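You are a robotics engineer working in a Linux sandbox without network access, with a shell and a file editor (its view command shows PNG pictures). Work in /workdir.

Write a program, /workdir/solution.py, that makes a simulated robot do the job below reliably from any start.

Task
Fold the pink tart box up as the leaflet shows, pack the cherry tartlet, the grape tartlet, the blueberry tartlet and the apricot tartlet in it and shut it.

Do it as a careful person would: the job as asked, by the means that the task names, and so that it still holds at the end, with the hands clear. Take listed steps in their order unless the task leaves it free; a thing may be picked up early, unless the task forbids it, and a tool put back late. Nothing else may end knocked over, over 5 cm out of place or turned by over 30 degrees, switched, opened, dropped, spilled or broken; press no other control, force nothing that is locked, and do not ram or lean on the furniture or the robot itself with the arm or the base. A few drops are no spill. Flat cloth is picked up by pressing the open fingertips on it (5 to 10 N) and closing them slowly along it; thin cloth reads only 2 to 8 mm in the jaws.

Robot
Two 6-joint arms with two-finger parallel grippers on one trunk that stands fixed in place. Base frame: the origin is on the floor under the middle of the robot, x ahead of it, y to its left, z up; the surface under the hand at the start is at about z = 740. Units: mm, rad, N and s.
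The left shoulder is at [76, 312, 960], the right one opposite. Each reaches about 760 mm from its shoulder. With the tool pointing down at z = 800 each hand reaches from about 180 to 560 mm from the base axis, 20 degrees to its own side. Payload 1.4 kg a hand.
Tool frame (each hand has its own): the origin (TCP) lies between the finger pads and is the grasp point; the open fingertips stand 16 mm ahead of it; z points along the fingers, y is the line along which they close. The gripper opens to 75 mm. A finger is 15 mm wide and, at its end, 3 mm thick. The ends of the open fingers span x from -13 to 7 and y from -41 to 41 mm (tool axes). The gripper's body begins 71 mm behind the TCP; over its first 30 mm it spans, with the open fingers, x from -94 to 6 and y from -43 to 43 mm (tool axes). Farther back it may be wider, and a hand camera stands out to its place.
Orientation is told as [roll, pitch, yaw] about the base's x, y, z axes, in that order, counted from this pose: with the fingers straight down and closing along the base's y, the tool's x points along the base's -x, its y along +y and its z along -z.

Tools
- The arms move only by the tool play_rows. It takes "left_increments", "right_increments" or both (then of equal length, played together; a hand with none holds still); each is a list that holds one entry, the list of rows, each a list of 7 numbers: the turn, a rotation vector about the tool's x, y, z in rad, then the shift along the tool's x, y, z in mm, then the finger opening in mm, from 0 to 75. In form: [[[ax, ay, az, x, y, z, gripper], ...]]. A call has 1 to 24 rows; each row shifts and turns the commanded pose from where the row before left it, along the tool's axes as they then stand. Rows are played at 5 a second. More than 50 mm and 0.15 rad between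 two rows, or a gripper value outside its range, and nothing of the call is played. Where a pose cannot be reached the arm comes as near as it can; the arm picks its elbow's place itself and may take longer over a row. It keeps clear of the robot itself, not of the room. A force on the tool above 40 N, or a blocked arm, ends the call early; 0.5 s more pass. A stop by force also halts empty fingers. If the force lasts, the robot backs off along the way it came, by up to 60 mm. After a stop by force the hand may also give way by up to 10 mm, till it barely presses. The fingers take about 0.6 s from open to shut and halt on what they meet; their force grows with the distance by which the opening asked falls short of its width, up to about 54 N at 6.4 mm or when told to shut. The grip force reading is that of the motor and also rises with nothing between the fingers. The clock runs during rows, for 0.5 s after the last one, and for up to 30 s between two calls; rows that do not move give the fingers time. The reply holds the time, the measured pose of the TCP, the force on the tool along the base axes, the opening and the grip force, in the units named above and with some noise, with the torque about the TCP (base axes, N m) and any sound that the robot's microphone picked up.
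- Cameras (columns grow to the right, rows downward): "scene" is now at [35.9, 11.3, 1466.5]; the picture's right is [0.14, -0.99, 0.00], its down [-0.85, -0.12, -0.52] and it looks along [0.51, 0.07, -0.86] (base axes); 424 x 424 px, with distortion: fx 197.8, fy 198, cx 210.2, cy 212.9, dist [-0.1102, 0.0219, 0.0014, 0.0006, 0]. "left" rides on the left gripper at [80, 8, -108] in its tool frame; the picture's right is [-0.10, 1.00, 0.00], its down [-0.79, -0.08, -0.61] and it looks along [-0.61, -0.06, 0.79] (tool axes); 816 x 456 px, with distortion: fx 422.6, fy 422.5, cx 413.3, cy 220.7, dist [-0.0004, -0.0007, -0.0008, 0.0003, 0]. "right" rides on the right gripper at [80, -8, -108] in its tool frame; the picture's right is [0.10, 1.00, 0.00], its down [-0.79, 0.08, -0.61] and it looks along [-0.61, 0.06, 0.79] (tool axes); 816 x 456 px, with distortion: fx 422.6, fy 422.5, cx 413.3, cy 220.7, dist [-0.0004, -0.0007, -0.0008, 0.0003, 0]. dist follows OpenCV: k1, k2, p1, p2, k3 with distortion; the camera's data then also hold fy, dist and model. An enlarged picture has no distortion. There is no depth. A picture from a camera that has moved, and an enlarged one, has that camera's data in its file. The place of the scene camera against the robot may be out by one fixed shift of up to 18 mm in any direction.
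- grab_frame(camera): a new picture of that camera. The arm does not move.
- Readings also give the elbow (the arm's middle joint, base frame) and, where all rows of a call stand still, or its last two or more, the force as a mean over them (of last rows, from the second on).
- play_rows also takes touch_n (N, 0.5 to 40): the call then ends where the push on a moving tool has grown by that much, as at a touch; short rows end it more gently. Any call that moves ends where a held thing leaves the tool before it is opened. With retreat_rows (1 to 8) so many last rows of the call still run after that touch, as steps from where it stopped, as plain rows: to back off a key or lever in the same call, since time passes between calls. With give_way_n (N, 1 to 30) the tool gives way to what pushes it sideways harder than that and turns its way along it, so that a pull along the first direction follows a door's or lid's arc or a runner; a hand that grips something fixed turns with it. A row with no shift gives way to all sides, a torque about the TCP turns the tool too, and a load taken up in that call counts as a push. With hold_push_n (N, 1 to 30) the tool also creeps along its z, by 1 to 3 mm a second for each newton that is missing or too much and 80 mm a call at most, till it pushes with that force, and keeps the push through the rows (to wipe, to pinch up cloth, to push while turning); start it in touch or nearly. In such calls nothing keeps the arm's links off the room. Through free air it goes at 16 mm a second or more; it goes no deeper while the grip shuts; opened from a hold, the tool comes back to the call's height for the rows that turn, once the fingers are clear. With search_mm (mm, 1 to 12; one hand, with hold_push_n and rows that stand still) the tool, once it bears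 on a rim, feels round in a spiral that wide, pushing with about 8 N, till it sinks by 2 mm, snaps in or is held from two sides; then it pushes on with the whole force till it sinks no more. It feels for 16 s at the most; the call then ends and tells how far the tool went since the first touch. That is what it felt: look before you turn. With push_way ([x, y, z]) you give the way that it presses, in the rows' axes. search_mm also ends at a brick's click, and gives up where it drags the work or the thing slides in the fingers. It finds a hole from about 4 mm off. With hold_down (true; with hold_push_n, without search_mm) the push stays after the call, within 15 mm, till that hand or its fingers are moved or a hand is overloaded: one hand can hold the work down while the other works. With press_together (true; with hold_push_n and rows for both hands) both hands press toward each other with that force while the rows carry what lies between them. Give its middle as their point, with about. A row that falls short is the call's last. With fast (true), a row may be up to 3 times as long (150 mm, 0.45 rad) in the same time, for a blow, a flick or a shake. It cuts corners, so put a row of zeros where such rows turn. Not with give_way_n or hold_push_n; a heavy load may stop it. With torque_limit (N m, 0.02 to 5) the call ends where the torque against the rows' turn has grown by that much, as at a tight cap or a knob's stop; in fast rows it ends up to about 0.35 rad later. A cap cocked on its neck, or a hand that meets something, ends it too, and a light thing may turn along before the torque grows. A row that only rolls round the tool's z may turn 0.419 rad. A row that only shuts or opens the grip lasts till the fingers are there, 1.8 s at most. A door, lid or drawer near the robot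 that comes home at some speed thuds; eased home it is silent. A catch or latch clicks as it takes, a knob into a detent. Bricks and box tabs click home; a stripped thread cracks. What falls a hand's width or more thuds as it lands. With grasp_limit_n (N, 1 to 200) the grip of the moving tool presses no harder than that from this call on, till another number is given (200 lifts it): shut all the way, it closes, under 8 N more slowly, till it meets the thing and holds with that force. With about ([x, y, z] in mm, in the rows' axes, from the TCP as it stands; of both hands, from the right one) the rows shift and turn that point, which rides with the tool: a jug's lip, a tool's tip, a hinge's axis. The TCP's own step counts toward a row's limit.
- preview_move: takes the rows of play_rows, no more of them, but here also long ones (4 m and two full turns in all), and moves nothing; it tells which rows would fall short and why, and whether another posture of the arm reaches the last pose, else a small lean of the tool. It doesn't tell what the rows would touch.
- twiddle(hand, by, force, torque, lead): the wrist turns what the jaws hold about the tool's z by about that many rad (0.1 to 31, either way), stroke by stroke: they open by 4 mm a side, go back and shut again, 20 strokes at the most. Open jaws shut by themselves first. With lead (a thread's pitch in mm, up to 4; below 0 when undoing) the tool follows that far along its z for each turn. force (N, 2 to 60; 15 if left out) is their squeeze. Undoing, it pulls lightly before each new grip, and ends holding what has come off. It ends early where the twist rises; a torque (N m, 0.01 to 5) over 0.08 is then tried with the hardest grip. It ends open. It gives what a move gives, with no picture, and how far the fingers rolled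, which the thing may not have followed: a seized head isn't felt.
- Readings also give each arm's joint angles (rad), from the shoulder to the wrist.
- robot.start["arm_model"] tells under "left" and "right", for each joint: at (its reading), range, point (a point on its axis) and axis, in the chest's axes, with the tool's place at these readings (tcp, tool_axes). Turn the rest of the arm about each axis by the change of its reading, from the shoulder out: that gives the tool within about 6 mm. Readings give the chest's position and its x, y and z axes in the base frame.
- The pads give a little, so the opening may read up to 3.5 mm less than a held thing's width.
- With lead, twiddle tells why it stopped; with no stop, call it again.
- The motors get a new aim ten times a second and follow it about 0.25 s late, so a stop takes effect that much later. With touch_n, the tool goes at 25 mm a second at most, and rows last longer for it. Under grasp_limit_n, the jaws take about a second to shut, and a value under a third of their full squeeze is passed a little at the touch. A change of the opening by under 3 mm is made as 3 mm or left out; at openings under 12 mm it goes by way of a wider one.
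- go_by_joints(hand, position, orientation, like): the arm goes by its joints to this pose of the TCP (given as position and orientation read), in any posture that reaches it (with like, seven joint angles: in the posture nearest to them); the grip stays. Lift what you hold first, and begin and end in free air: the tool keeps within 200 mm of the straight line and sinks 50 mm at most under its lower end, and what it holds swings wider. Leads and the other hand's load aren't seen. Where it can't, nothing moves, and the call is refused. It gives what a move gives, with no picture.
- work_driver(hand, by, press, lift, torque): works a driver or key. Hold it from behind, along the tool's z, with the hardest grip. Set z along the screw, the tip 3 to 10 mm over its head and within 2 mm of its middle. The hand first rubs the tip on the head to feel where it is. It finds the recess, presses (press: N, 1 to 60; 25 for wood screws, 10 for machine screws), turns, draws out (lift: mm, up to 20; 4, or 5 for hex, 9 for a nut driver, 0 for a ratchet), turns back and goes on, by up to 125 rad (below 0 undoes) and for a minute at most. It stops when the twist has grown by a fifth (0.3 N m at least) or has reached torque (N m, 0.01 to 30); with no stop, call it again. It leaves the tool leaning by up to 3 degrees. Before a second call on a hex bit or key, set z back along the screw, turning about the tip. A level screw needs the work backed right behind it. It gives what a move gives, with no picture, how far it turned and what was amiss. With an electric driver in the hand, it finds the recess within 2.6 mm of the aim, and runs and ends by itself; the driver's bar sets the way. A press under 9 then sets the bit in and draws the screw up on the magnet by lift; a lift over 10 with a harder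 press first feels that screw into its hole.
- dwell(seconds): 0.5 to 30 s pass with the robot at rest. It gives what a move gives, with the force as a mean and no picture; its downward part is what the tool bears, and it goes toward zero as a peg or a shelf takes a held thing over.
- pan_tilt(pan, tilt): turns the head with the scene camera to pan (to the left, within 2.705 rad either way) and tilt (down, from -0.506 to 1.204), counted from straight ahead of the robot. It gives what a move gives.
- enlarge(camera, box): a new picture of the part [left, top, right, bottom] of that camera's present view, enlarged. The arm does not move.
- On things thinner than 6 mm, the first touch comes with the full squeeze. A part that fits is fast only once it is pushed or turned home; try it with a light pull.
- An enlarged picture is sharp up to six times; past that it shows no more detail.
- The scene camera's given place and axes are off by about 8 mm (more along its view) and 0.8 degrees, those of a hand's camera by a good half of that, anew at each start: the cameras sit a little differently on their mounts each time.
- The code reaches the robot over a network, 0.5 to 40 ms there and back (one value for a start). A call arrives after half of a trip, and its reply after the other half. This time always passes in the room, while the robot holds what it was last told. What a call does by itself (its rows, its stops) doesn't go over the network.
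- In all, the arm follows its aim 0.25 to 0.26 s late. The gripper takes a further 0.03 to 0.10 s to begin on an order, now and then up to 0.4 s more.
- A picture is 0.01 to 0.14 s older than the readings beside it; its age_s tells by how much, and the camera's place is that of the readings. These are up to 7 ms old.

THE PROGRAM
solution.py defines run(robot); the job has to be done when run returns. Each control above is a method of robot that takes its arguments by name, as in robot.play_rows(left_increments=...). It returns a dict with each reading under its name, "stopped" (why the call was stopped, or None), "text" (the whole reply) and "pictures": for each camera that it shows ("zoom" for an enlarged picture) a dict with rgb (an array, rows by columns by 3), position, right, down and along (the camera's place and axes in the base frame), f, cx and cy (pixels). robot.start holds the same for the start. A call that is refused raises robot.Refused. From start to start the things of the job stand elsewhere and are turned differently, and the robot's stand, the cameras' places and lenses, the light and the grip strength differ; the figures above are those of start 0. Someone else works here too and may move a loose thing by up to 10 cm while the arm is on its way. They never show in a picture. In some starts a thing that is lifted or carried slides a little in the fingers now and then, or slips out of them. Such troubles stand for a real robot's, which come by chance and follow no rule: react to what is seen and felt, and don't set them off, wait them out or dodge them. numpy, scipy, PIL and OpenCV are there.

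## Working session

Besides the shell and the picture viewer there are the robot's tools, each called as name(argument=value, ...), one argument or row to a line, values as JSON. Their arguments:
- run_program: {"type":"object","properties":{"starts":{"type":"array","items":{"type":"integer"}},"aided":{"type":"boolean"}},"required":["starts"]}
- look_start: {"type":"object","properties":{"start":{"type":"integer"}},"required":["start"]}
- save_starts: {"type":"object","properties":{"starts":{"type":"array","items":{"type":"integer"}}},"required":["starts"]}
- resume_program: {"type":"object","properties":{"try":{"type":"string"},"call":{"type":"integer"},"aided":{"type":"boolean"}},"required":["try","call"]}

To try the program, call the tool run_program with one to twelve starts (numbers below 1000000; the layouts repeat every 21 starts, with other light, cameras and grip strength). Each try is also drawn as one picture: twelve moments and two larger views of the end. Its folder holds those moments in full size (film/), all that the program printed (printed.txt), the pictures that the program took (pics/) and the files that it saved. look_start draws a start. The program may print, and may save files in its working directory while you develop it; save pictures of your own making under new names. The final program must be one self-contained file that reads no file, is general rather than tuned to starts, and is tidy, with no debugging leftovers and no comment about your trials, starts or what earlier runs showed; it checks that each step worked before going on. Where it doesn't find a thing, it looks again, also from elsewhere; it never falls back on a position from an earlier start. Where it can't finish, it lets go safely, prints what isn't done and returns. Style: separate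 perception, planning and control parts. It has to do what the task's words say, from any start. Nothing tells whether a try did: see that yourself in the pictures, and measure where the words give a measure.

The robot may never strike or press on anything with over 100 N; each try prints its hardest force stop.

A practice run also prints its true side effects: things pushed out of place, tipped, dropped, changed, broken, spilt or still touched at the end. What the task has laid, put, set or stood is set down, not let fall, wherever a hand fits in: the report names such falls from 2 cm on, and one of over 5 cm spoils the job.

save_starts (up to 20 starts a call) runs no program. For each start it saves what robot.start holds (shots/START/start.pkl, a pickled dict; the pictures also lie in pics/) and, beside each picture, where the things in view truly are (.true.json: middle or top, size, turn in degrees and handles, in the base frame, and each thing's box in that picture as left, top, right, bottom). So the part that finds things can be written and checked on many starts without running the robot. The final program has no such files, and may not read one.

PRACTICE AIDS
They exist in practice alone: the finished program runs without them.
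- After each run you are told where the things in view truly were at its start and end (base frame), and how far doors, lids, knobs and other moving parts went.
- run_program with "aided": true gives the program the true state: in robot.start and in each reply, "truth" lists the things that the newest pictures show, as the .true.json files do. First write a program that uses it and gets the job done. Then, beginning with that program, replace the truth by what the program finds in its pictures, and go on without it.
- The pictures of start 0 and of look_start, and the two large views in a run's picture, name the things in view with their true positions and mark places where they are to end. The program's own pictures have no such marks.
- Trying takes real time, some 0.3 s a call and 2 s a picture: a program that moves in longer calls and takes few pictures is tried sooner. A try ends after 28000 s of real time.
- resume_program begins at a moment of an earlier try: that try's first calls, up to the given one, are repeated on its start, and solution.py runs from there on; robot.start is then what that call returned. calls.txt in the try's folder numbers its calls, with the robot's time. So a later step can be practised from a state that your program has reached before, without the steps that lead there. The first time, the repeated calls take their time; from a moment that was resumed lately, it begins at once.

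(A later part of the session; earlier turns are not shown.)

run_program(
  starts=[189,190,191,192,193,194,195,196,197,198,199,200],
  aided=true,
)

```text
start 189: the program ran to its end; ended at 1107 s after 662 calls; force stops 0; side effects: none; picture: runs/102_start189/film.png
truly, at the start (base frame, mm): pink tart box middle [360.0, -191.0, 742.0], turned 180.0 degrees; cherry tartlet middle [362.0, 165.0, 762.0], turned -51.0 degrees; pink tart box inside top [360.0, -193.0, 743.0], turned 180.0 degrees; grape tartlet middle [415.0, 98.0, 762.0], turned -28.0 degrees; blueberry tartlet middle [440.0, 228.0, 762.0], turned -5.0 degrees; apricot tartlet middle [494.0, 160.0, 762.0], turned 18.0 degrees; pastry board middle [428.0, 163.0, 746.0], turned -51.0 degrees; pink tart box right side middle [254.0, -191.0, 742.0], turned to -0.0 degrees (shut 90.0, open 0.0); pink tart box front wall middle [360.0, -80.0, 741.0], turned to 0.0 degrees (shut 90.0, open 0.0); pink tart box left side middle [466.0, -191.0, 742.0], turned to -0.0 degrees (shut 90.0, open 0.0); pink tart box back wall middle [360.0, -303.0, 742.0], turned to -0.0 degrees (shut 90.0, open 0.0); pink tart box wall top middle [360.0, -52.0, 741.0], turned to -0.0 degrees (shut 90.0, open 0.0); pink tart box right front ear middle [254.0, -79.0, 741.0], turned to 0.0 degrees (shut 90.0, open 0.0); pink tart box right back ear middle [254.0, -302.0, 742.0], turned to -0.0 degrees (shut 90.0, open 0.0); pink tart box left front ear middle [466.0, -79.0, 741.0], turned to 0.0 degrees (shut 90.0, open 0.0); pink tart box inner wall middle [360.0, -25.0, 741.0], turned to -0.0 degrees (shut 90.0, open 0.0)
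truly, at the end (base frame, mm): pink tart box middle [370.0, -119.0, 741.0], turned -180.0 degrees; pink tart box right back ear middle [317.0, -203.0, 766.0], turned to 89.4 degrees (shut 90.0, open 0.0); pink tart box back wall middle [371.0, -206.0, 766.0], turned to 87.6 degrees (shut 90.0, open 0.0); pink tart box right lid wing middle [295.0, -124.0, 768.0], turned to 95.0 degrees (shut 90.0, open 0.0); pink tart box right side middle [289.0, -119.0, 766.0], turned to 90.0 degrees (shut 90.0, open 0.0); pink tart box lid middle [370.0, -126.0, 787.0], turned to 94.7 degrees (shut 90.0, open 0.0); pastry board middle [428.0, 163.0, 746.0], turned -51.0 degrees; pink tart box left lid wing middle [447.0, -123.0, 768.0], turned to 90.7 degrees (shut 90.0, open 0.0); pink tart box left side middle [452.0, -118.0, 766.0], turned to 89.6 degrees (shut 90.0, open 0.0); pink tart box right front ear middle [317.0, -36.0, 766.0], turned to 89.6 degrees (shut 90.0, open 0.0); pink tart box wall top middle [369.0, -35.0, 791.0], turned to 90.0 degrees (shut 90.0, open 0.0); pink tart box lid flap middle [369.0, -43.0, 764.0], turned to 84.9 degrees (shut 90.0, open 0.0)
truly, parts that move: pink tart box right side turns from 90 (shut) to 0 (open) degrees: -0 at the start, -0 to 160.5 on the way, 90 at the end; pink tart box front wall turns from 90 (shut) to 0 (open) degrees: 0 at the start, -1.3 to 91.1 on the way, 89.4 at the end; pink tart box left side turns from 90 (shut) to 0 (open) degrees: -0 at the start, -0 to 145.8 on the way, 89.6 at the end; pink tart box back wall turns from 90 (shut) to 0 (open) degrees: -0 at the start, -0.9 to 90.5 on the way, 87.6 at the end; pink tart box wall top turns from 90 (shut) to 0 (open) degrees: -0 at the start, -0.2 to 98.3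 on the way, 90 at the end; pink tart box right front ear turns from 90 (shut) to 0 (open) degrees: 0 at the start, -76.8 to 155.6 on the way, 89.6 at the end; pink tart box right back ear turns from 90 (shut) to 0 (open) degrees: -0 at the start, -76.5 to 152.5 on the way, 89.4 at the end; pink tart box left front ear turns from 90 (shut) to 0 (open) degrees: 0 at the start, -26.6 to 155 on the way, 89.6 at the end

start 190: the program ran to its end; ended at 1106 s after 676 calls; force stops 0; side effects: none; picture: runs/102_start190/film.png
truly, at the start (base frame, mm): pink tart box middle [460.0, -191.0, 742.0], turned 180.0 degrees; cherry tartlet middle [558.0, 253.0, 762.0], turned 159.0 degrees; grape tartlet middle [478.0, 283.0, 762.0], turned -178.0 degrees; blueberry tartlet middle [523.0, 160.0, 762.0], turned -155.0 degrees; apricot tartlet middle [442.0, 190.0, 762.0], turned -132.0 degrees; pink tart box right front ear middle [354.0, -79.0, 741.0], turned to 0.0 degrees (shut 90.0, open 0.0); pink tart box right side middle [354.0, -191.0, 742.0], turned to -0.0 degrees (shut 90.0, open 0.0); pink tart box wall top middle [460.0, -52.0, 741.0], turned to -0.0 degrees (shut 90.0, open 0.0); pink tart box front wall middle [460.0, -80.0, 741.0], turned to 0.0 degrees (shut 90.0, open 0.0); pink tart box inner wall middle [460.0, -25.0, 741.0], turned to -0.0 degrees (shut 90.0, open 0.0); pink tart box right back ear middle [354.0, -302.0, 742.0], turned to -0.0 degrees (shut 90.0, open 0.0); pink tart box left front ear middle [566.0, -79.0, 741.0], turned to 0.0 degrees (shut 90.0, open 0.0); pink tart box back wall middle [460.0, -303.0, 742.0], turned to -0.0 degrees (shut 90.0, open 0.0); pink tart box left side middle [566.0, -192.0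, 742.0], turned to -0.0 degrees (shut 90.0, open 0.0); pink tart box right lid wing middle [364.0, -412.0, 741.0], turned to 0.0 degrees (shut 90.0, open 0.0); pastry board middle [500.0, 222.0, 746.0], turned 159.0 degrees
truly, at the end (base frame, mm): pink tart box middle [378.0, -112.0, 741.0], turned 177.0 degrees; pink tart box inside top [378.0, -113.0, 743.0], turned 177.0 degrees; pink tart box right back ear middle [319.0, -192.0, 766.0], turned to 89.4 degrees (shut 90.0, open 0.0); pink tart box back wall middle [373.0, -199.0, 766.0], turned to 87.6 degrees (shut 90.0, open 0.0); pink tart box right lid wing middle [303.0, -112.0, 768.0], turned to 96.1 degrees (shut 90.0, open 0.0); pink tart box right side middle [296.0, -107.0, 766.0], turned to 89.8 degrees (shut 90.0, open 0.0); pink tart box lid middle [377.0, -119.0, 787.0], turned to 94.7 degrees (shut 90.0, open 0.0); pastry board middle [500.0, 222.0, 746.0], turned 159.0 degrees; pink tart box left lid wing middle [454.0, -120.0, 768.0], turned to 90.6 degrees (shut 90.0, open 0.0); pink tart box left side middle [459.0, -116.0, 766.0], turned to 90.0 degrees (shut 90.0, open 0.0)
truly, parts that move: pink tart box right front ear turns from 90 (shut) to 0 (open) degrees: 0 at the start, -77.2 to 149.3 on the way, 89.6 at the end; pink tart box right side turns from 90 (shut) to 0 (open) degrees: -0 at the start, -0 to 160.6 on the way, 89.8 at the end; pink tart box wall top turns from 90 (shut) to 0 (open) degrees: -0 at the start, -0.2 to 98.4 on the way, 91.1 at the end; pink tart box front wall turns from 90 (shut) to 0 (open) degrees: 0 at the start, 0 to 90.6 on the way, 89.4 at the end; pink tart box inner wall turns from 90 (shut) to 0 (open) degrees: -0 at the start, -0 to 111.5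 on the way, 88.1 at the end; pink tart box right back ear turns from 90 (shut) to 0 (open) degrees: -0 at the start, -77.2 to 149.2 on the way, 89.4 at the end; pink tart box left front ear turns from 90 (shut) to 0 (open) degrees: 0 at the start, -23.4 to 151.5 on the way, 89.6 at the end; pink tart box back wall turns from 90 (shut) to 0 (open) degrees: -0 at the start, -0.9 to 90.5 on the way, 87.6 at the end

start 191: the program ran to its end; ended at 1087 s after 671 calls; force stops 0; side effects: apricot tartlet broken; picture: runs/102_start191/film.png
truly, at the start (base frame, mm): pink tart box middle [460.0, -191.0, 742.0], turned 180.0 degrees; cherry tartlet middle [446.0, 250.0, 762.0], turned 151.0 degrees; pink tart box inside top [460.0, -193.0, 743.0], turned 180.0 degrees; grape tartlet middle [370.0, 292.0, 762.0], turned 174.0 degrees; blueberry tartlet middle [398.0, 163.0, 762.0], turned -163.0 degrees; apricot tartlet middle [323.0, 204.0, 762.0], turned -140.0 degrees; pink tart box right front ear middle [354.0, -79.0, 741.0], turned to 0.0 degrees (shut 90.0, open 0.0); pink tart box right side middle [354.0, -191.0, 742.0], turned to -0.0 degrees (shut 90.0, open 0.0); pink tart box front wall middle [460.0, -80.0, 741.0], turned to 0.0 degrees (shut 90.0, open 0.0); pink tart box wall top middle [460.0, -52.0, 741.0], turned to -0.0 degrees (shut 90.0, open 0.0); pink tart box inner wall middle [460.0, -25.0, 741.0], turned to -0.0 degrees (shut 90.0, open 0.0); pink tart box right back ear middle [354.0, -302.0, 742.0], turned to -0.0 degrees (shut 90.0, open 0.0); pastry board middle [384.0, 227.0, 746.0], turned 151.0 degrees; pink tart box back wall middle [460.0, -303.0, 742.0], turned to -0.0 degrees (shut 90.0, open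 0.0); pink tart box left front ear middle [566.0, -79.0, 741.0], turned to 0.0 degrees (shut 90.0, open 0.0); pink tart box left side middle [566.0, -192.0, 742.0], turned to -0.0 degrees (shut 90.0, open 0.0)
truly, at the end (base frame, mm): pink tart box middle [371.0, -133.0, 741.0], turned 180.0 degrees; pink tart box inside top [371.0, -135.0, 743.0], turned 180.0 degrees; pink tart box right back ear middle [317.0, -217.0, 766.0], turned to 89.4 degrees (shut 90.0, open 0.0); pink tart box back wall middle [371.0, -221.0, 766.0], turned to 87.9 degrees (shut 90.0, open 0.0); pastry board middle [384.0, 227.0, 746.0], turned 151.0 degrees; pink tart box right lid wing middle [296.0, -138.0, 768.0], turned to 95.5 degrees (shut 90.0, open 0.0); pink tart box right side middle [289.0, -133.0, 766.0], turned to 89.6 degrees (shut 90.0, open 0.0); pink tart box lid middle [371.0, -140.0, 787.0], turned to 94.4 degrees (shut 90.0, open 0.0); pink tart box left lid wing middle [448.0, -138.0, 768.0], turned to 90.3 degrees (shut 90.0, open 0.0); pink tart box left side middle [453.0, -133.0, 766.0], turned to 89.6 degrees (shut 90.0, open 0.0); pink tart box wall top middle [371.0, -50.0, 790.0], turned to 91.8 degrees (shut 90.0, open 0.0); pink tart box lid flap middle [371.0, -58.0, 764.0], turned to 85.4 degrees (shut 90.0, open 0.0); pink tart box inner wall middle [371.0, -54.0, 766.0], turned to 87.4 degrees (shut 90.0, open 0.0); pink tart box front wall middle [371.0, -46.0, 766.0], turned to 89.4 degrees (shut 90.0, open 0.0)
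truly, parts that move: pink tart box right front ear turns from 90 (shut) to 0 (open) degrees: 0 at the start, -77 to 152.1 on the way, 89.6 at the end; pink tart box right side turns from 90 (shut) to 0 (open) degrees: -0 at the start, -0 to 160.4 on the way, 89.6 at the end; pink tart box front wall turns from 90 (shut) to 0 (open) degrees: 0 at the start, -0.1 to 91.3 on the way, 89.4 at the end; pink tart box wall top turns from 90 (shut) to 0 (open) degrees: -0 at the start, -0.2 to 98 on the way, 91.8 at the end; pink tart box inner wall turns from 90 (shut) to 0 (open) degrees: -0 at the start, -0 to 110.8 on the way, 87.4 at the end; pink tart box right back ear turns from 90 (shut) to 0 (open) degrees: -0 at the start, -77 to 151.2 on the way, 89.4 at the end; pink tart box back wall turns from 90 (shut) to 0 (open) degrees: -0 at the start, -0.9 to 90.5 on the way, 87.9 at the end; pink tart box left front ear turns from 90 (shut) to 0 (open) degrees: 0 at the start, -21 to 144.2 on the way, 89.6 at the end

start 192: the program ran to its end; ended at 1081 s after 662 calls; force stops 0; side effects: none; picture: runs/102_start192/film.png
truly, at the start (base frame, mm): pink tart box middle [410.0, -191.0, 742.0], turned 180.0 degrees; cherry tartlet middle [357.0, 312.0, 762.0], turned -152.0 degrees; pink tart box inside top [410.0, -193.0, 743.0], turned 180.0 degrees; grape tartlet middle [281.0, 271.0, 762.0], turned -129.0 degrees; blueberry tartlet middle [405.0, 224.0, 762.0], turned -106.0 degrees; apricot tartlet middle [329.0, 183.0, 762.0], turned -83.0 degrees; pink tart box right front ear middle [304.0, -79.0, 741.0], turned to 0.0 degrees (shut 90.0, open 0.0); pink tart box right side middle [304.0, -191.0, 742.0], turned to -0.0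 degrees (shut 90.0, open 0.0); pink tart box front wall middle [410.0, -80.0, 741.0], turned to 0.0 degrees (shut 90.0, open 0.0); pink tart box wall top middle [410.0, -52.0, 741.0], turned to -0.0 degrees (shut 90.0, open 0.0); pink tart box inner wall middle [410.0, -25.0, 741.0], turned to -0.0 degrees (shut 90.0, open 0.0); pastry board middle [343.0, 248.0, 746.0], turned -152.0 degrees; pink tart box left front ear middle [516.0, -79.0, 741.0], turned to 0.0 degrees (shut 90.0, open 0.0); pink tart box right back ear middle [304.0, -302.0, 742.0], turned to -0.0 degrees (shut 90.0, open 0.0); pink tart box left side middle [516.0, -192.0, 742.0], turned to -0.0 degrees (shut 90.0, open 0.0); pink tart box back wall middle [410.0, -303.0, 742.0], turned to -0.0 degrees (shut 90.0, open 0.0)
truly, at the end (base frame, mm): pink tart box middle [376.0, -127.0, 741.0], turned 179.0 degrees; pink tart box right back ear middle [321.0, -210.0, 766.0], turned to 89.5 degrees (shut 90.0, open 0.0); pastry board middle [343.0, 248.0, 746.0], turned -152.0 degrees; pink tart box back wall middle [375.0, -215.0, 766.0], turned to 87.9 degrees (shut 90.0, open 0.0); pink tart box right lid wing middle [301.0, -131.0, 768.0], turned to 95.8 degrees (shut 90.0, open 0.0); pink tart box right side middle [295.0, -127.0, 766.0], turned to 90.1 degrees (shut 90.0, open 0.0); pink tart box lid middle [376.0, -134.0, 787.0], turned to 94.4 degrees (shut 90.0, open 0.0); pink tart box left lid wing middle [453.0, -133.0, 768.0], turned to 90.8 degrees (shut 90.0, open 0.0); pink tart box left side middle [458.0, -128.0, 766.0], turned to 89.6 degrees (shut 90.0, open 0.0); pink tart box right front ear middle [325.0, -44.0, 766.0], turned to 89.6 degrees (shut 90.0, open 0.0); pink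 tart box wall top middle [377.0, -44.0, 791.0], turned to 90.1 degrees (shut 90.0, open 0.0); pink tart box lid flap middle [377.0, -52.0, 764.0], turned to 85.3 degrees (shut 90.0, open 0.0); pink tart box inner wall middle [377.0, -48.0, 766.0], turned to 89.1 degrees (shut 90.0, open 0.0); pink tart box front wall middle [377.0, -41.0, 766.0], turned to 89.4 degrees (shut 90.0, open 0.0)
truly, parts that move: pink tart box right front ear turns from 90 (shut) to 0 (open) degrees: 0 at the start, -77.6 to 156.5 on the way, 89.6 at the end; pink tart box right side turns from 90 (shut) to 0 (open) degrees: -0 at the start, -0 to 160.9 on the way, 90.1 at the end; pink tart box front wall turns from 90 (shut) to 0 (open) degrees: 0 at the start, 0 to 91.3 on the way, 89.4 at the end; pink tart box wall top turns from 90 (shut) to 0 (open) degrees: -0 at the start, -0.2 to 98.3 on the way, 90.1 at the end; pink tart box inner wall turns from 90 (shut) to 0 (open) degrees: -0 at the start, -0 to 110.7 on the way, 89.1 at the end; pink tart box left front ear turns from 90 (shut) to 0 (open) degrees: 0 at the start, -24.7 to 148.6 on the way, 89.6 at the end; pink tart box right back ear turns from 90 (shut) to 0 (open) degrees: -0 at the start, -77.6 to 150.1 on the way, 89.5 at the end; pink tart box left side turns from 90 (shut) to 0 (open) degrees: -0 at the start, -0 to 145.2 on the way, 89.6 at the end

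start 193: the program ran to its end; ended at 1100 s after 659 calls; force stops 0; side effects: none; picture: runs/102_start193/film.png
truly, at the start (base frame, mm): pink tart box middle [410.0, -241.0, 742.0], turned 180.0 degrees; cherry tartlet middle [407.0, 191.0, 762.0], turned 151.0 degrees; pink tart box inside top [410.0, -243.0, 743.0], turned 180.0 degrees; grape tartlet middle [332.0, 232.0, 762.0], turned 174.0 degrees; blueberry tartlet middle [359.0, 103.0, 762.0], turned -163.0 degrees; apricot tartlet middle [284.0, 145.0, 762.0], turned -140.0 degrees; pastry board middle [345.0, 168.0, 746.0], turned 151.0 degrees; pink tart box right front ear middle [304.0, -129.0, 741.0], turned to 0.0 degrees (shut 90.0, open 0.0); pink tart box right side middle [304.0, -241.0, 742.0], turned to -0.0 degrees (shut 90.0, open 0.0); pink tart box front wall middle [410.0, -130.0, 741.0], turned to 0.0 degrees (shut 90.0, open 0.0); pink tart box wall top middle [410.0, -102.0, 741.0], turned to -0.0 degrees (shut 90.0, open 0.0); pink tart box inner wall middle [410.0, -75.0, 741.0], turned to -0.0 degrees (shut 90.0, open 0.0); pink tart box right back ear middle [304.0, -352.0, 742.0], turned to -0.0 degrees (shut 90.0, open 0.0); pink tart box left front ear middle [516.0, -129.0, 741.0], turned to 0.0 degrees (shut 90.0, open 0.0); pink tart box back wall middle [410.0, -353.0, 742.0], turned to -0.0 degrees (shut 90.0, open 0.0); pink tart box left side middle [516.0, -242.0, 742.0], turned to -0.0 degrees (shut 90.0, open 0.0)
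truly, at the end (base frame, mm): pink tart box middle [376.0, -133.0, 741.0], turned -180.0 degrees; pink tart box inside top [376.0, -135.0, 743.0], turned -180.0 degrees; pink tart box right back ear middle [323.0, -217.0, 766.0], turned to 89.5 degrees (shut 90.0, open 0.0); pink tart box back wall middle [377.0, -221.0, 766.0], turned to 87.8 degrees (shut 90.0, open 0.0); pink tart box right lid wing middle [301.0, -138.0, 768.0], turned to 94.0 degrees (shut 90.0, open 0.0); pastry board middle [345.0, 168.0, 746.0], turned 151.0 degrees; pink tart box right side middle [295.0, -134.0, 766.0], turned to 90.5 degrees (shut 90.0, open 0.0); pink tart box lid middle [376.0, -140.0, 787.0], turned to 94.5 degrees (shut 90.0, open 0.0); pink tart box left lid wing middle [453.0, -138.0, 768.0], turned to 90.4 degrees (shut 90.0, open 0.0); pink tart box left side middle [458.0, -133.0, 766.0], turned to 89.6 degrees (shut 90.0, open 0.0); pink tart box right front ear middle [324.0, -50.0, 766.0], turned to 89.6 degrees (shut 90.0, open 0.0); pink tart box wall top middle [376.0, -50.0, 791.0], turned to 90.1 degrees (shut 90.0, open 0.0); pink tart box lid flap middle [376.0, -58.0, 764.0], turned to 85.3 degrees (shut 90.0, open 0.0); pink tart box inner wall middle [376.0, -54.0, 766.0], turned to 89.1 degrees (shut 90.0, open 0.0); pink tart box front wall middle [376.0, -47.0, 766.0], turned to 89.4 degrees (shut 90.0, open 0.0)
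truly, parts that move: pink tart box right front ear turns from 90 (shut) to 0 (open) degrees: 0 at the start, -78.9 to 152 on the way, 89.6 at the end; pink tart box right side turns from 90 (shut) to 0 (open) degrees: -0 at the start, -0 to 161 on the way, 90.5 at the end; pink tart box front wall turns from 90 (shut) to 0 (open) degrees: 0 at the start, -0.2 to 91.3 on the way, 89.4 at the end; pink tart box wall top turns from 90 (shut) to 0 (open) degrees: -0 at the start, -0.2 to 98.4 on the way, 90.1 at the end; pink tart box inner wall turns from 90 (shut) to 0 (open) degrees: -0 at the start, -0 to 110.1 on the way, 89.1 at the end; pink tart box right back ear turns from 90 (shut) to 0 (open) degrees: -0 at the start, -78.8 to 153.2 on the way, 89.5 at the end; pink tart box left front ear turns from 90 (shut) to 0 (open) degrees: 0 at the start, -20.6 to 159.8 on the way, 89.6 at the end; pink tart box back wall turns from 90 (shut) to 0 (open) degrees: -0 at the start, -0.8 to 90.5 on the way, 87.8 at the end

start 194: the program ran to its end; ended at 1112 s after 673 calls; force stops 0; side effects: none; picture: runs/102_start194/film.png
truly, at the start (base frame, mm): pink tart box middle [460.0, -291.0, 742.0], turned 180.0 degrees; cherry tartlet middle [388.0, 201.0, 762.0], turned -144.0 degrees; pink tart box inside top [460.0, -293.0, 743.0], turned 180.0 degrees; grape tartlet middle [318.0, 150.0, 762.0], turned -121.0 degrees; blueberry tartlet middle [446.0, 119.0, 762.0], turned -98.0 degrees; apricot tartlet middle [376.0, 69.0, 762.0], turned -75.0 degrees; pink tart box right front ear middle [354.0, -179.0, 741.0], turned to 0.0 degrees (shut 90.0, open 0.0); pastry board middle [382.0, 135.0, 746.0], turned -144.0 degrees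; pink tart box right side middle [354.0, -291.0, 742.0], turned to -0.0 degrees (shut 90.0, open 0.0); pink tart box front wall middle [460.0, -180.0, 741.0], turned to 0.0 degrees (shut 90.0, open 0.0); pink tart box wall top middle [460.0, -152.0, 741.0], turned to -0.0 degrees (shut 90.0, open 0.0); pink tart box inner wall middle [460.0, -125.0, 741.0], turned to -0.0 degrees (shut 90.0, open 0.0); pink tart box right back ear middle [354.0, -402.0, 742.0], turned to -0.0 degrees (shut 90.0, open 0.0); pink tart box left front ear middle [566.0, -179.0, 741.0], turned to 0.0 degrees (shut 90.0, open 0.0); pink tart box left side middle [566.0, -292.0, 742.0], turned to -0.0 degrees (shut 90.0, open 0.0); pink tart box back wall middle [460.0, -403.0, 742.0], turned to -0.0 degrees (shut 90.0, open 0.0)
truly, at the end (base frame, mm): pink tart box middle [378.0, -128.0, 741.0], turned 179.0 degrees; pink tart box inside top [378.0, -130.0, 743.0], turned 179.0 degrees; pink tart box right back ear middle [323.0, -211.0, 766.0], turned to 89.5 degrees (shut 90.0, open 0.0); pink tart box back wall middle [377.0, -216.0, 766.0], turned to 87.7 degrees (shut 90.0, open 0.0); pink tart box right lid wing middle [303.0, -132.0, 768.0], turned to 95.2 degrees (shut 90.0, open 0.0); pink tart box right side middle [297.0, -127.0, 766.0], turned to 90.5 degrees (shut 90.0, open 0.0); pink tart box lid middle [378.0, -135.0, 787.0], turned to 94.6 degrees (shut 90.0, open 0.0); pastry board middle [382.0, 135.0, 746.0], turned -144.0 degrees; pink tart box left lid wing middle [455.0, -134.0, 768.0], turned to 91.3 degrees (shut 90.0, open 0.0); pink tart box left side middle [460.0, -130.0, 766.0], turned to 89.6 degrees (shut 90.0, open 0.0); pink tart box wall top middle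 [380.0, -45.0, 790.0], turned to 91.7 degrees (shut 90.0, open 0.0); pink tart box lid flap middle [379.0, -53.0, 764.0], turned to 85.1 degrees (shut 90.0, open 0.0); pink tart box inner wall middle [379.0, -49.0, 766.0], turned to 87.5 degrees (shut 90.0, open 0.0)
truly, parts that move: pink tart box right front ear turns from 90 (shut) to 0 (open) degrees: 0 at the start, -77 to 154.7 on the way, 89.6 at the end; pink tart box right side turns from 90 (shut) to 0 (open) degrees: -0 at the start, -0 to 160.4 on the way, 90.5 at the end; pink tart box front wall turns from 90 (shut) to 0 (open) degrees: 0 at the start, 0 to 90.6 on the way, 89.4 at the end; pink tart box wall top turns from 90 (shut) to 0 (open) degrees: -0 at the start, -0.2 to 98.1 on the way, 91.7 at the end; pink tart box inner wall turns from 90 (shut) to 0 (open) degrees: -0 at the start, -0 to 109.9 on the way, 87.5 at the end; pink tart box right back ear turns from 90 (shut) to 0 (open) degrees: -0 at the start, -76.9 to 151.3 on the way, 89.5 at the end; pink tart box left front ear turns from 90 (shut) to 0 (open) degrees: 0 at the start, -19.2 to 158.8 on the way, 89.6 at the end; pink tart box left side turns from 90 (shut) to 0 (open) degrees: -0 at the start, -0 to 143.2 on the way, 89.6 at the end

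start 195: the program ran to its end; ended at 1110 s after 677 calls; force stops 0; side effects: none; picture: runs/102_start195/film.png
truly, at the start (base frame, mm): pink tart box middle [410.0, -92.0, 742.0], turned -180.0 degrees; cherry tartlet middle [359.0, 411.0, 762.0], turned -124.0 degrees; grape tartlet middle [311.0, 340.0, 762.0], turned -101.0 degrees; blueberry tartlet middle [442.0, 356.0, 762.0], turned -78.0 degrees; apricot tartlet middle [394.0, 284.0, 762.0], turned -55.0 degrees; pastry board middle [377.0, 348.0, 746.0], turned -124.0 degrees; pink tart box right front ear middle [304.0, 20.0, 741.0], turned to 0.0 degrees (shut 90.0, open 0.0); pink tart box right side middle [304.0, -92.0, 742.0], turned to -0.0 degrees (shut 90.0, open 0.0); pink tart box front wall middle [410.0, 19.0, 741.0], turned to 0.0 degrees (shut 90.0, open 0.0); pink tart box wall top middle [410.0, 47.0, 741.0], turned to -0.0 degrees (shut 90.0, open 0.0); pink tart box inner wall middle [409.0, 74.0, 741.0], turned to -0.0 degrees (shut 90.0, open 0.0); pink tart box right back ear middle [304.0, -203.0, 742.0], turned to -0.0 degrees (shut 90.0, open 0.0); pink tart box left front ear middle [516.0, 20.0, 741.0], turned to 0.0 degrees (shut 90.0, open 0.0); pink tart box back wall middle [410.0, -204.0, 742.0], turned to -0.0 degrees (shut 90.0, open 0.0); pink tart box left side middle [516.0, -92.0, 742.0], turned to -0.0 degrees (shut 90.0, open 0.0); pink tart box left back ear middle [516.0, -203.0, 742.0], turned to -0.0 degrees (shut 90.0, open 0.0)
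truly, at the end (base frame, mm): pink tart box middle [378.0, -128.0, 741.0], turned 180.0 degrees; pink tart box inside top [378.0, -130.0, 743.0], turned 180.0 degrees; pastry board middle [377.0, 348.0, 746.0], turned -124.0 degrees; pink tart box right back ear middle [324.0, -212.0, 766.0], turned to 89.4 degrees (shut 90.0, open 0.0); pink tart box back wall middle [378.0, -216.0, 766.0], turned to 87.6 degrees (shut 90.0, open 0.0); pink tart box right lid wing middle [304.0, -133.0, 768.0], turned to 97.0 degrees (shut 90.0, open 0.0); pink tart box right side middle [297.0, -128.0, 766.0], turned to 89.9 degrees (shut 90.0, open 0.0); pink tart box lid middle [378.0, -135.0, 787.0], turned to 94.7 degrees (shut 90.0, open 0.0); pink tart box left lid wing middle [455.0, -133.0, 768.0], turned to 90.7 degrees (shut 90.0, open 0.0); pink tart box left side middle [460.0, -129.0, 766.0], turned to 89.6 degrees (shut 90.0, open 0.0); pink tart box right front ear middle [326.0, -45.0, 766.0], turned to 89.6 degrees (shut 90.0, open 0.0); pink tart box wall top middle [378.0, -45.0, 791.0], turned to 90.2 degrees (shut 90.0, open 0.0); pink tart box lid flap middle [378.0, -53.0, 764.0], turned to 85.0 degrees (shut 90.0, open 0.0); pink tart box inner wall middle [378.0, -49.0, 766.0], turned to 89.0 degrees (shut 90.0, open 0.0); pink tart box front wall middle [378.0, -41.0, 766.0], turned to 89.4 degrees (shut 90.0, open 0.0)
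truly, parts that move: pink tart box right front ear turns from 90 (shut) to 0 (open) degrees: 0 at the start, -77.9 to 155.4 on the way, 89.6 at the end; pink tart box right side turns from 90 (shut) to 0 (open) degrees: -0 at the start, -0 to 160.8 on the way, 89.9 at the end; pink tart box front wall turns from 90 (shut) to 0 (open) degrees: 0 at the start, 0 to 90.9 on the way, 89.4 at the end; pink tart box wall top turns from 90 (shut) to 0 (open) degrees: -0 at the start, -0.2 to 98.3 on the way, 90.2 at the end; pink tart box inner wall turns from 90 (shut) to 0 (open) degrees: -0 at the start, -0 to 109.3 on the way, 89 at the end; pink tart box right back ear turns from 90 (shut) to 0 (open) degrees: -0 at the start, -77.8 to 152.9 on the way, 89.4 at the end; pink tart box left front ear turns from 90 (shut) to 0 (open) degrees: 0 at the start, -27.9 to 156.1 on the way, 89.6 at the end; pink tart box back wall turns from 90 (shut) to 0 (open) degrees: -0 at the start, -0.7 to 90.5 on the way, 87.6 at the end

start 196: the program ran to its end; ended at 1109 s after 685 calls; force stops 0; side effects: none; picture: runs/102_start196/film.png
truly, at the start (base frame, mm): pink tart box middle [360.0, -191.0, 742.0], turned 180.0 degrees; cherry tartlet middle [369.0, 180.0, 762.0], turned 80.0 degrees; pink tart box inside top [360.0, -193.0, 743.0], turned 180.0 degrees; grape tartlet middle [383.0, 265.0, 762.0], turned 103.0 degrees; blueberry tartlet middle [270.0, 197.0, 762.0], turned 126.0 degrees; apricot tartlet middle [285.0, 282.0, 762.0], turned 149.0 degrees; pink tart box right front ear middle [254.0, -79.0, 741.0], turned to 0.0 degrees (shut 90.0, open 0.0); pink tart box wall top middle [360.0, -52.0, 741.0], turned to -0.0 degrees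 (shut 90.0, open 0.0); pink tart box inner wall middle [360.0, -25.0, 741.0], turned to -0.0 degrees (shut 90.0, open 0.0); pink tart box front wall middle [360.0, -80.0, 741.0], turned to 0.0 degrees (shut 90.0, open 0.0); pastry board middle [327.0, 231.0, 746.0], turned 80.0 degrees; pink tart box right side middle [254.0, -191.0, 742.0], turned to -0.0 degrees (shut 90.0, open 0.0); pink tart box left front ear middle [466.0, -79.0, 741.0], turned to 0.0 degrees (shut 90.0, open 0.0); pink tart box left side middle [466.0, -191.0, 742.0], turned to -0.0 degrees (shut 90.0, open 0.0); pink tart box right back ear middle [254.0, -302.0, 742.0], turned to -0.0 degrees (shut 90.0, open 0.0); pink tart box back wall middle [360.0, -303.0, 742.0], turned to -0.0 degrees (shut 90.0, open 0.0)
truly, at the end (base frame, mm): pink tart box middle [377.0, -140.0, 741.0], turned 178.0 degrees; pink tart box right back ear middle [320.0, -221.0, 766.0], turned to 89.5 degrees (shut 90.0, open 0.0); pastry board middle [327.0, 231.0, 746.0], turned 80.0 degrees; pink tart box back wall middle [374.0, -227.0, 766.0], turned to 87.9 degrees (shut 90.0, open 0.0); pink tart box right lid wing middle [302.0, -141.0, 768.0], turned to 95.3 degrees (shut 90.0, open 0.0); pink tart box right side middle [296.0, -137.0, 766.0], turned to 90.2 degrees (shut 90.0, open 0.0); pink tart box lid middle [377.0, -146.0, 787.0], turned to 94.4 degrees (shut 90.0, open 0.0); pink tart box left lid wing middle [454.0, -147.0, 768.0], turned to 89.6 degrees (shut 90.0, open 0.0); pink tart box left side middle [459.0, -143.0, 766.0], turned to 89.6 degrees (shut 90.0, open 0.0); pink tart box wall top middle [380.0, -56.0, 791.0], turned to 89.9 degrees (shut 90.0, open 0.0); pink tart box lid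 flap middle [380.0, -64.0, 764.0], turned to 85.3 degrees (shut 90.0, open 0.0); pink tart box inner wall middle [380.0, -60.0, 766.0], turned to 89.2 degrees (shut 90.0, open 0.0); pink tart box front wall middle [381.0, -53.0, 766.0], turned to 89.4 degrees (shut 90.0, open 0.0)
truly, parts that move: pink tart box right front ear turns from 90 (shut) to 0 (open) degrees: 0 at the start, -78.9 to 154.7 on the way, 89.6 at the end; pink tart box wall top turns from 90 (shut) to 0 (open) degrees: -0 at the start, -0.3 to 98.4 on the way, 89.9 at the end; pink tart box inner wall turns from 90 (shut) to 0 (open) degrees: -0 at the start, -0 to 111.1 on the way, 89.2 at the end; pink tart box front wall turns from 90 (shut) to 0 (open) degrees: 0 at the start, 0 to 90.7 on the way, 89.4 at the end; pink tart box right side turns from 90 (shut) to 0 (open) degrees: -0 at the start, -0 to 161 on the way, 90.2 at the end; pink tart box left front ear turns from 90 (shut) to 0 (open) degrees: 0 at the start, -18.2 to 164.1 on the way, 89.6 at the end; pink tart box left side turns from 90 (shut) to 0 (open) degrees: -0 at the start, -0 to 142.7 on the way, 89.6 at the end; pink tart box right back ear turns from 90 (shut) to 0 (open) degrees: -0 at the start, -78.9 to 152.2 on the way, 89.5 at the end

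start 197: the program ran to its end; ended at 1134 s after 729 calls; force stops 0; side effects: none; picture: runs/102_start197/film.png
truly, at the start (base frame, mm): pink tart box middle [460.0, -191.0, 742.0], turned 180.0 degrees; cherry tartlet middle [449.0, 229.0, 762.0], turned 144.0 degrees; pink tart box inside top [460.0, -193.0, 743.0], turned 180.0 degrees; grape tartlet middle [380.0, 280.0, 762.0], turned 167.0 degrees; blueberry tartlet middle [390.0, 149.0, 762.0], turned -170.0 degrees; apricot tartlet middle [321.0, 200.0, 762.0], turned -147.0 degrees; pink tart box right front ear middle [354.0, -79.0, 741.0], turned to 0.0 degrees (shut 90.0, open 0.0); pink tart box right side middle [354.0, -191.0, 742.0], turned to -0.0 degrees (shut 90.0, open 0.0); pink tart box front wall middle [460.0, -80.0, 741.0], turned to 0.0 degrees (shut 90.0, open 0.0); pink tart box wall top middle [460.0, -52.0, 741.0], turned to -0.0 degrees (shut 90.0, open 0.0); pink tart box inner wall middle [460.0, -25.0, 741.0], turned to -0.0 degrees (shut 90.0, open 0.0); pastry board middle [385.0, 215.0, 746.0], turned 144.0 degrees; pink tart box right back ear middle [354.0, -302.0, 742.0], turned to -0.0 degrees (shut 90.0, open 0.0); pink tart box back wall middle [460.0, -303.0, 742.0], turned to -0.0 degrees (shut 90.0, open 0.0); pink tart box left front ear middle [566.0, -79.0, 741.0], turned to 0.0 degrees (shut 90.0, open 0.0); pink tart box left side middle [566.0, -192.0, 742.0], turned to -0.0 degrees (shut 90.0, open 0.0)
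truly, at the end (base frame, mm): pink tart box middle [389.0, -151.0, 741.0], turned 178.0 degrees; pink tart box inside top [389.0, -153.0, 743.0], turned 178.0 degrees; pink tart box right back ear middle [332.0, -232.0, 766.0], turned to 89.4 degrees (shut 90.0, open 0.0); pink tart box back wall middle [386.0, -238.0, 766.0], turned to 87.6 degrees (shut 90.0, open 0.0); pastry board middle [385.0, 215.0, 746.0], turned 144.0 degrees; pink tart box right lid wing middle [313.0, -152.0, 768.0], turned to 93.6 degrees (shut 90.0, open 0.0); pink tart box right side middle [308.0, -147.0, 766.0], turned to 90.0 degrees (shut 90.0, open 0.0); pink tart box lid middle [389.0, -158.0, 787.0], turned to 94.7 degrees (shut 90.0, open 0.0); pink tart box left lid wing middle [466.0, -159.0, 768.0], turned to 90.7 degrees (shut 90.0, open 0.0); pink tart box left side middle [471.0, -154.0, 766.0], turned to 89.7 degrees (shut 90.0, open 0.0); pink tart box right front ear middle [341.0, -65.0, 766.0], turned to 89.6 degrees (shut 90.0, open 0.0); pink tart box wall top middle [393.0, -67.0, 790.0], turned to 91.2 degrees (shut 90.0, open 0.0); pink tart box lid flap middle [393.0, -76.0, 764.0], turned to 85.0 degrees (shut 90.0, open 0.0); pink tart box inner wall middle [393.0, -71.0, 766.0], turned to 87.9 degrees (shut 90.0, open 0.0); pink tart box front wall middle [393.0, -64.0, 766.0], turned to 89.4 degrees (shut 90.0, open 0.0)
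truly, parts that move: pink tart box right front ear turns from 90 (shut) to 0 (open) degrees: 0 at the start, -78.2 to 153.7 on the way, 89.6 at the end; pink tart box right side turns from 90 (shut) to 0 (open) degrees: -0 at the start, -0 to 160.8 on the way, 90 at the end; pink tart box front wall turns from 90 (shut) to 0 (open) degrees: 0 at the start, 0 to 90.9 on the way, 89.4 at the end; pink tart box wall top turns from 90 (shut) to 0 (open) degrees: -0 at the start, -0.2 to 98.2 on the way, 91.2 at the end; pink tart box inner wall turns from 90 (shut) to 0 (open) degrees: -0 at the start, -0 to 110 on the way, 87.9 at the end; pink tart box right back ear turns from 90 (shut) to 0 (open) degrees: -0 at the start, -78.1 to 152.7 on the way, 89.4 at the end; pink tart box back wall turns from 90 (shut) to 0 (open) degrees: -0 at the start, -1 to 90.5 on the way, 87.6 at the end; pink tart box left front ear turns from 90 (shut) to 0 (open) degrees: 0 at the start, -27.9 to 154 on the way, 89.6 at the end

start 198: the program ran to its end; ended at 1117 s after 672 calls; force stops 0; side effects: none; picture: runs/102_start198/film.png
truly, at the start (base frame, mm): pink tart box middle [460.0, -91.0, 742.0], turned 180.0 degrees; cherry tartlet middle [421.0, 183.0, 762.0], turned 53.0 degrees; pink tart box inside top [460.0, -93.0, 743.0], turned 180.0 degrees; grape tartlet middle [473.0, 252.0, 762.0], turned 76.0 degrees; blueberry tartlet middle [341.0, 244.0, 762.0], turned 99.0 degrees; apricot tartlet middle [394.0, 312.0, 762.0], turned 122.0 degrees; pastry board middle [407.0, 248.0, 746.0], turned 53.0 degrees; pink tart box right side middle [354.0, -91.0, 742.0], turned to -0.0 degrees (shut 90.0, open 0.0); pink tart box right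 front ear middle [354.0, 21.0, 741.0], turned to 0.0 degrees (shut 90.0, open 0.0); pink tart box right back ear middle [354.0, -202.0, 742.0], turned to -0.0 degrees (shut 90.0, open 0.0); pink tart box inner wall middle [460.0, 75.0, 741.0], turned to -0.0 degrees (shut 90.0, open 0.0); pink tart box front wall middle [460.0, 20.0, 741.0], turned to 0.0 degrees (shut 90.0, open 0.0); pink tart box wall top middle [460.0, 48.0, 741.0], turned to -0.0 degrees (shut 90.0, open 0.0); pink tart box back wall middle [460.0, -203.0, 742.0], turned to -0.0 degrees (shut 90.0, open 0.0); pink tart box right lid wing middle [364.0, -312.0, 741.0], turned to 0.0 degrees (shut 90.0, open 0.0); pink tart box left side middle [566.0, -91.0, 742.0], turned to -0.0 degrees (shut 90.0, open 0.0)
truly, at the end (base frame, mm): pink tart box middle [372.0, -133.0, 741.0], turned 180.0 degrees; pink tart box right back ear middle [318.0, -216.0, 766.0], turned to 89.4 degrees (shut 90.0, open 0.0); pink tart box back wall middle [372.0, -221.0, 766.0], turned to 87.6 degrees (shut 90.0, open 0.0); pastry board middle [407.0, 248.0, 746.0], turned 53.0 degrees; pink tart box right lid wing middle [297.0, -137.0, 768.0], turned to 94.3 degrees (shut 90.0, open 0.0); pink tart box right side middle [291.0, -133.0, 766.0], turned to 90.0 degrees (shut 90.0, open 0.0); pink tart box lid middle [372.0, -140.0, 787.0], turned to 94.7 degrees (shut 90.0, open 0.0); pink tart box left lid wing middle [449.0, -138.0, 768.0], turned to 90.7 degrees (shut 90.0, open 0.0); pink tart box left side middle [454.0, -133.0, 766.0], turned to 89.6 degrees (shut 90.0, open 0.0); pink tart box right front ear middle [320.0, -49.0, 766.0], turned to 89.6 degrees (shut 90.0, open 0.0); pink tart box wall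 top middle [372.0, -49.0, 790.0], turned to 91.1 degrees (shut 90.0, open 0.0); pink tart box lid flap middle [372.0, -58.0, 764.0], turned to 85.0 degrees (shut 90.0, open 0.0); pink tart box inner wall middle [372.0, -53.0, 766.0], turned to 88.1 degrees (shut 90.0, open 0.0)
truly, parts that move: pink tart box right side turns from 90 (shut) to 0 (open) degrees: -0 at the start, -0 to 160.6 on the way, 90 at the end; pink tart box right front ear turns from 90 (shut) to 0 (open) degrees: 0 at the start, -77.3 to 147.9 on the way, 89.6 at the end; pink tart box right back ear turns from 90 (shut) to 0 (open) degrees: -0 at the start, -77.3 to 153.7 on the way, 89.4 at the end; pink tart box inner wall turns from 90 (shut) to 0 (open) degrees: -0 at the start, -0 to 111 on the way, 88.1 at the end; pink tart box front wall turns from 90 (shut) to 0 (open) degrees: 0 at the start, -0.5 to 91.2 on the way, 89.4 at the end; pink tart box wall top turns from 90 (shut) to 0 (open) degrees: -0 at the start, -0.2 to 98.3 on the way, 91.1 at the end; pink tart box back wall turns from 90 (shut) to 0 (open) degrees: -0 at the start, -0.9 to 90.5 on the way, 87.6 at the end; pink tart box right lid wing turns from 90 (shut) to 0 (open) degrees: 0 at the start, 0 to 163.8 on the way, 94.3 at the end

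start 199: the program ran to its end; ended at 1122 s after 712 calls; force stops 0; side effects: none; picture: runs/102_start199/film.png
truly, at the start (base frame, mm): pink tart box middle [410.0, -191.0, 742.0], turned 180.0 degrees; cherry tartlet middle [483.0, 240.0, 762.0], turned -174.0 degrees; pink tart box inside top [410.0, -193.0, 743.0], turned 180.0 degrees; grape tartlet middle [397.0, 231.0, 762.0], turned -151.0 degrees; blueberry tartlet middle [493.0, 140.0, 762.0], turned -128.0 degrees; apricot tartlet middle [407.0, 131.0, 762.0], turned -105.0 degrees; pink tart box right front ear middle [304.0, -79.0, 741.0], turned to 0.0 degrees (shut 90.0, open 0.0); pink tart box right side middle [304.0, -191.0, 742.0], turned to -0.0 degrees (shut 90.0, open 0.0); pink tart box front wall middle [410.0, -80.0, 741.0], turned to 0.0 degrees (shut 90.0, open 0.0); pink tart box wall top middle [410.0, -52.0, 741.0], turned to -0.0 degrees (shut 90.0, open 0.0); pink tart box inner wall middle [410.0, -25.0, 741.0], turned to -0.0 degrees (shut 90.0, open 0.0); pink tart box right back ear middle [304.0, -302.0, 742.0], turned to -0.0 degrees (shut 90.0, open 0.0); pink tart box left front ear middle [516.0, -79.0, 741.0], turned to 0.0 degrees (shut 90.0, open 0.0); pink tart box back wall middle [410.0, -303.0, 742.0], turned to -0.0 degrees (shut 90.0, open 0.0); pink tart box left side middle [516.0, -192.0, 742.0], turned to -0.0 degrees (shut 90.0, open 0.0); pastry board middle [445.0, 186.0, 746.0], turned -174.0 degrees
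truly, at the end (base frame, mm): pink tart box middle [383.0, -136.0, 741.0], turned 179.0 degrees; pink tart box right back ear middle [328.0, -219.0, 766.0], turned to 89.5 degrees (shut 90.0, open 0.0); pink tart box back wall middle [382.0, -224.0, 766.0], turned to 88.0 degrees (shut 90.0, open 0.0); pink tart box right lid wing middle [308.0, -139.0, 768.0], turned to 94.5 degrees (shut 90.0, open 0.0); pink tart box right side middle [301.0, -135.0, 766.0], turned to 89.6 degrees (shut 90.0, open 0.0); pink tart box lid middle [383.0, -143.0, 787.0], turned to 94.3 degrees (shut 90.0, open 0.0); pastry board middle [445.0, 186.0, 746.0], turned -174.0 degrees; pink tart box left lid wing middle [460.0, -142.0, 768.0], turned to 88.7 degrees (shut 90.0, open 0.0); pink tart box left side middle [465.0, -138.0, 766.0], turned to 89.6 degrees (shut 90.0, open 0.0); pink tart box right front ear middle [332.0, -52.0, 766.0], turned to 89.6 degrees (shut 90.0, open 0.0); pink tart box wall top middle [385.0, -53.0, 790.0], turned to 91.8 degrees (shut 90.0, open 0.0); pink tart box lid flap middle [384.0, -61.0, 764.0], turned to 85.5 degrees (shut 90.0, open 0.0); pink tart box inner wall middle [385.0, -57.0, 766.0], turned to 87.3 degrees (shut 90.0, open 0.0)
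truly, parts that move: pink tart box right front ear turns from 90 (shut) to 0 (open) degrees: 0 at the start, -78.9 to 153 on the way, 89.6 at the end; pink tart box right side turns from 90 (shut) to 0 (open) degrees: -0 at the start, -0 to 161.6 on the way, 89.6 at the end; pink tart box front wall turns from 90 (shut) to 0 (open) degrees: 0 at the start, 0 to 91.3 on the way, 89.4 at the end; pink tart box wall top turns from 90 (shut) to 0 (open) degrees: -0 at the start, -0.2 to 98.2 on the way, 91.8 at the end; pink tart box inner wall turns from 90 (shut) to 0 (open) degrees: -0 at the start, -0 to 111 on the way, 87.3 at the end; pink tart box right back ear turns from 90 (shut) to 0 (open) degrees: -0 at the start, -78.9 to 149.8 on the way, 89.5 at the end; pink tart box left front ear turns from 90 (shut) to 0 (open) degrees: 0 at the start, -19.1 to 152.3 on the way, 89.6 at the end; pink tart box back wall turns from 90 (shut) to 0 (open) degrees: -0 at the start, -0.9 to 90.5 on the way, 88 at the end

start 200: the program ran to its end; ended at 1105 s after 681 calls; force stops 0; side effects: none; picture: runs/102_start200/film.png
truly, at the start (base frame, mm): pink tart box middle [360.0, -191.0, 742.0], turned 180.0 degrees; cherry tartlet middle [347.0, 256.0, 762.0], turned 153.0 degrees; pink tart box inside top [360.0, -193.0, 743.0], turned 180.0 degrees; grape tartlet middle [270.0, 296.0, 762.0], turned 176.0 degrees; blueberry tartlet middle [301.0, 167.0, 762.0], turned -161.0 degrees; apricot tartlet middle [224.0, 207.0, 762.0], turned -138.0 degrees; pink tart box front wall middle [360.0, -80.0, 741.0], turned to 0.0 degrees (shut 90.0, open 0.0); pink tart box wall top middle [360.0, -52.0, 741.0], turned to -0.0 degrees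 (shut 90.0, open 0.0); pink tart box right front ear middle [254.0, -79.0, 741.0], turned to 0.0 degrees (shut 90.0, open 0.0); pink tart box inner wall middle [360.0, -25.0, 741.0], turned to -0.0 degrees (shut 90.0, open 0.0); pink tart box right side middle [254.0, -191.0, 742.0], turned to -0.0 degrees (shut 90.0, open 0.0); pastry board middle [286.0, 231.0, 746.0], turned 153.0 degrees; pink tart box left front ear middle [466.0, -79.0, 741.0], turned to 0.0 degrees (shut 90.0, open 0.0); pink tart box left side middle [466.0, -191.0, 742.0], turned to -0.0 degrees (shut 90.0, open 0.0); pink tart box back wall middle [360.0, -303.0, 742.0], turned to -0.0 degrees (shut 90.0, open 0.0); pink tart box right back ear middle [254.0, -302.0, 742.0], turned to -0.0 degrees (shut 90.0, open 0.0)
truly, at the end (base frame, mm): pink tart box middle [380.0, -134.0, 741.0], turned 179.0 degrees; pink tart box inside top [380.0, -135.0, 743.0], turned 179.0 degrees; pastry board middle [286.0, 231.0, 746.0], turned 153.0 degrees; pink tart box right back ear middle [324.0, -216.0, 766.0], turned to 89.5 degrees (shut 90.0, open 0.0); pink tart box back wall middle [378.0, -221.0, 766.0], turned to 87.6 degrees (shut 90.0, open 0.0); pink tart box right lid wing middle [303.0, -137.0, 768.0], turned to 91.9 degrees (shut 90.0, open 0.0); pink tart box right side middle [298.0, -132.0, 766.0], turned to 90.1 degrees (shut 90.0, open 0.0); pink tart box lid middle [379.0, -141.0, 787.0], turned to 94.7 degrees (shut 90.0, open 0.0); pink tart box left lid wing middle [456.0, -140.0, 768.0], turned to 90.5 degrees (shut 90.0, open 0.0); pink tart box left side middle [461.0, -136.0, 766.0], turned to 89.6 degrees (shut 90.0, open 0.0); pink tart box right front ear middle [329.0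, -49.0, 766.0], turned to 89.6 degrees (shut 90.0, open 0.0); pink tart box wall top middle [381.0, -50.0, 791.0], turned to 89.9 degrees (shut 90.0, open 0.0); pink tart box lid flap middle [381.0, -59.0, 764.0], turned to 85.0 degrees (shut 90.0, open 0.0); pink tart box inner wall middle [381.0, -54.0, 766.0], turned to 89.3 degrees (shut 90.0, open 0.0)
truly, parts that move: pink tart box front wall turns from 90 (shut) to 0 (open) degrees: 0 at the start, 0 to 91 on the way, 89.4 at the end; pink tart box wall top turns from 90 (shut) to 0 (open) degrees: -0 at the start, -0.2 to 98.3 on the way, 89.9 at the end; pink tart box right front ear turns from 90 (shut) to 0 (open) degrees: 0 at the start, -78.5 to 150.4 on the way, 89.6 at the end; pink tart box inner wall turns from 90 (shut) to 0 (open) degrees: -0 at the start, -0 to 111.4 on the way, 89.3 at the end; pink tart box right side turns from 90 (shut) to 0 (open) degrees: -0 at the start, -0 to 161 on the way, 90.1 at the end; pink tart box left front ear turns from 90 (shut) to 0 (open) degrees: 0 at the start, -17.6 to 148.6 on the way, 89.6 at the end; pink tart box left side turns from 90 (shut) to 0 (open) degrees: -0 at the start, -0 to 142.5 on the way, 89.6 at the end; pink tart box back wall turns from 90 (shut) to 0 (open) degrees: -0 at the start, -1 to 90.5 on the way, 87.6 at the end
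```

```bash
cd /workdir; ls runs/102_start191 | head -30; awk '/CP 8/{q=1} q' runs/102_start191/out.txt | cut -c1-220 | head -150
```

```text
calls.txt
cp167.pkl
cp219.pkl
cp253.pkl
cp306.pkl
cp33.pkl
cp346.pkl
cp452.pkl
cp486.pkl
cp604.pkl
cp671.pkl
film
film.png
log.pkl
look0005.pkl
look0006.pkl
look0008.pkl
look0010.pkl
look0012.pkl
look0015.pkl
look0022.pkl
look0023.pkl
look0025.pkl
look0027.pkl
look0029.pkl
look0031.pkl
look0033.pkl
look0037.pkl
look0044.pkl
look0051.pkl
```

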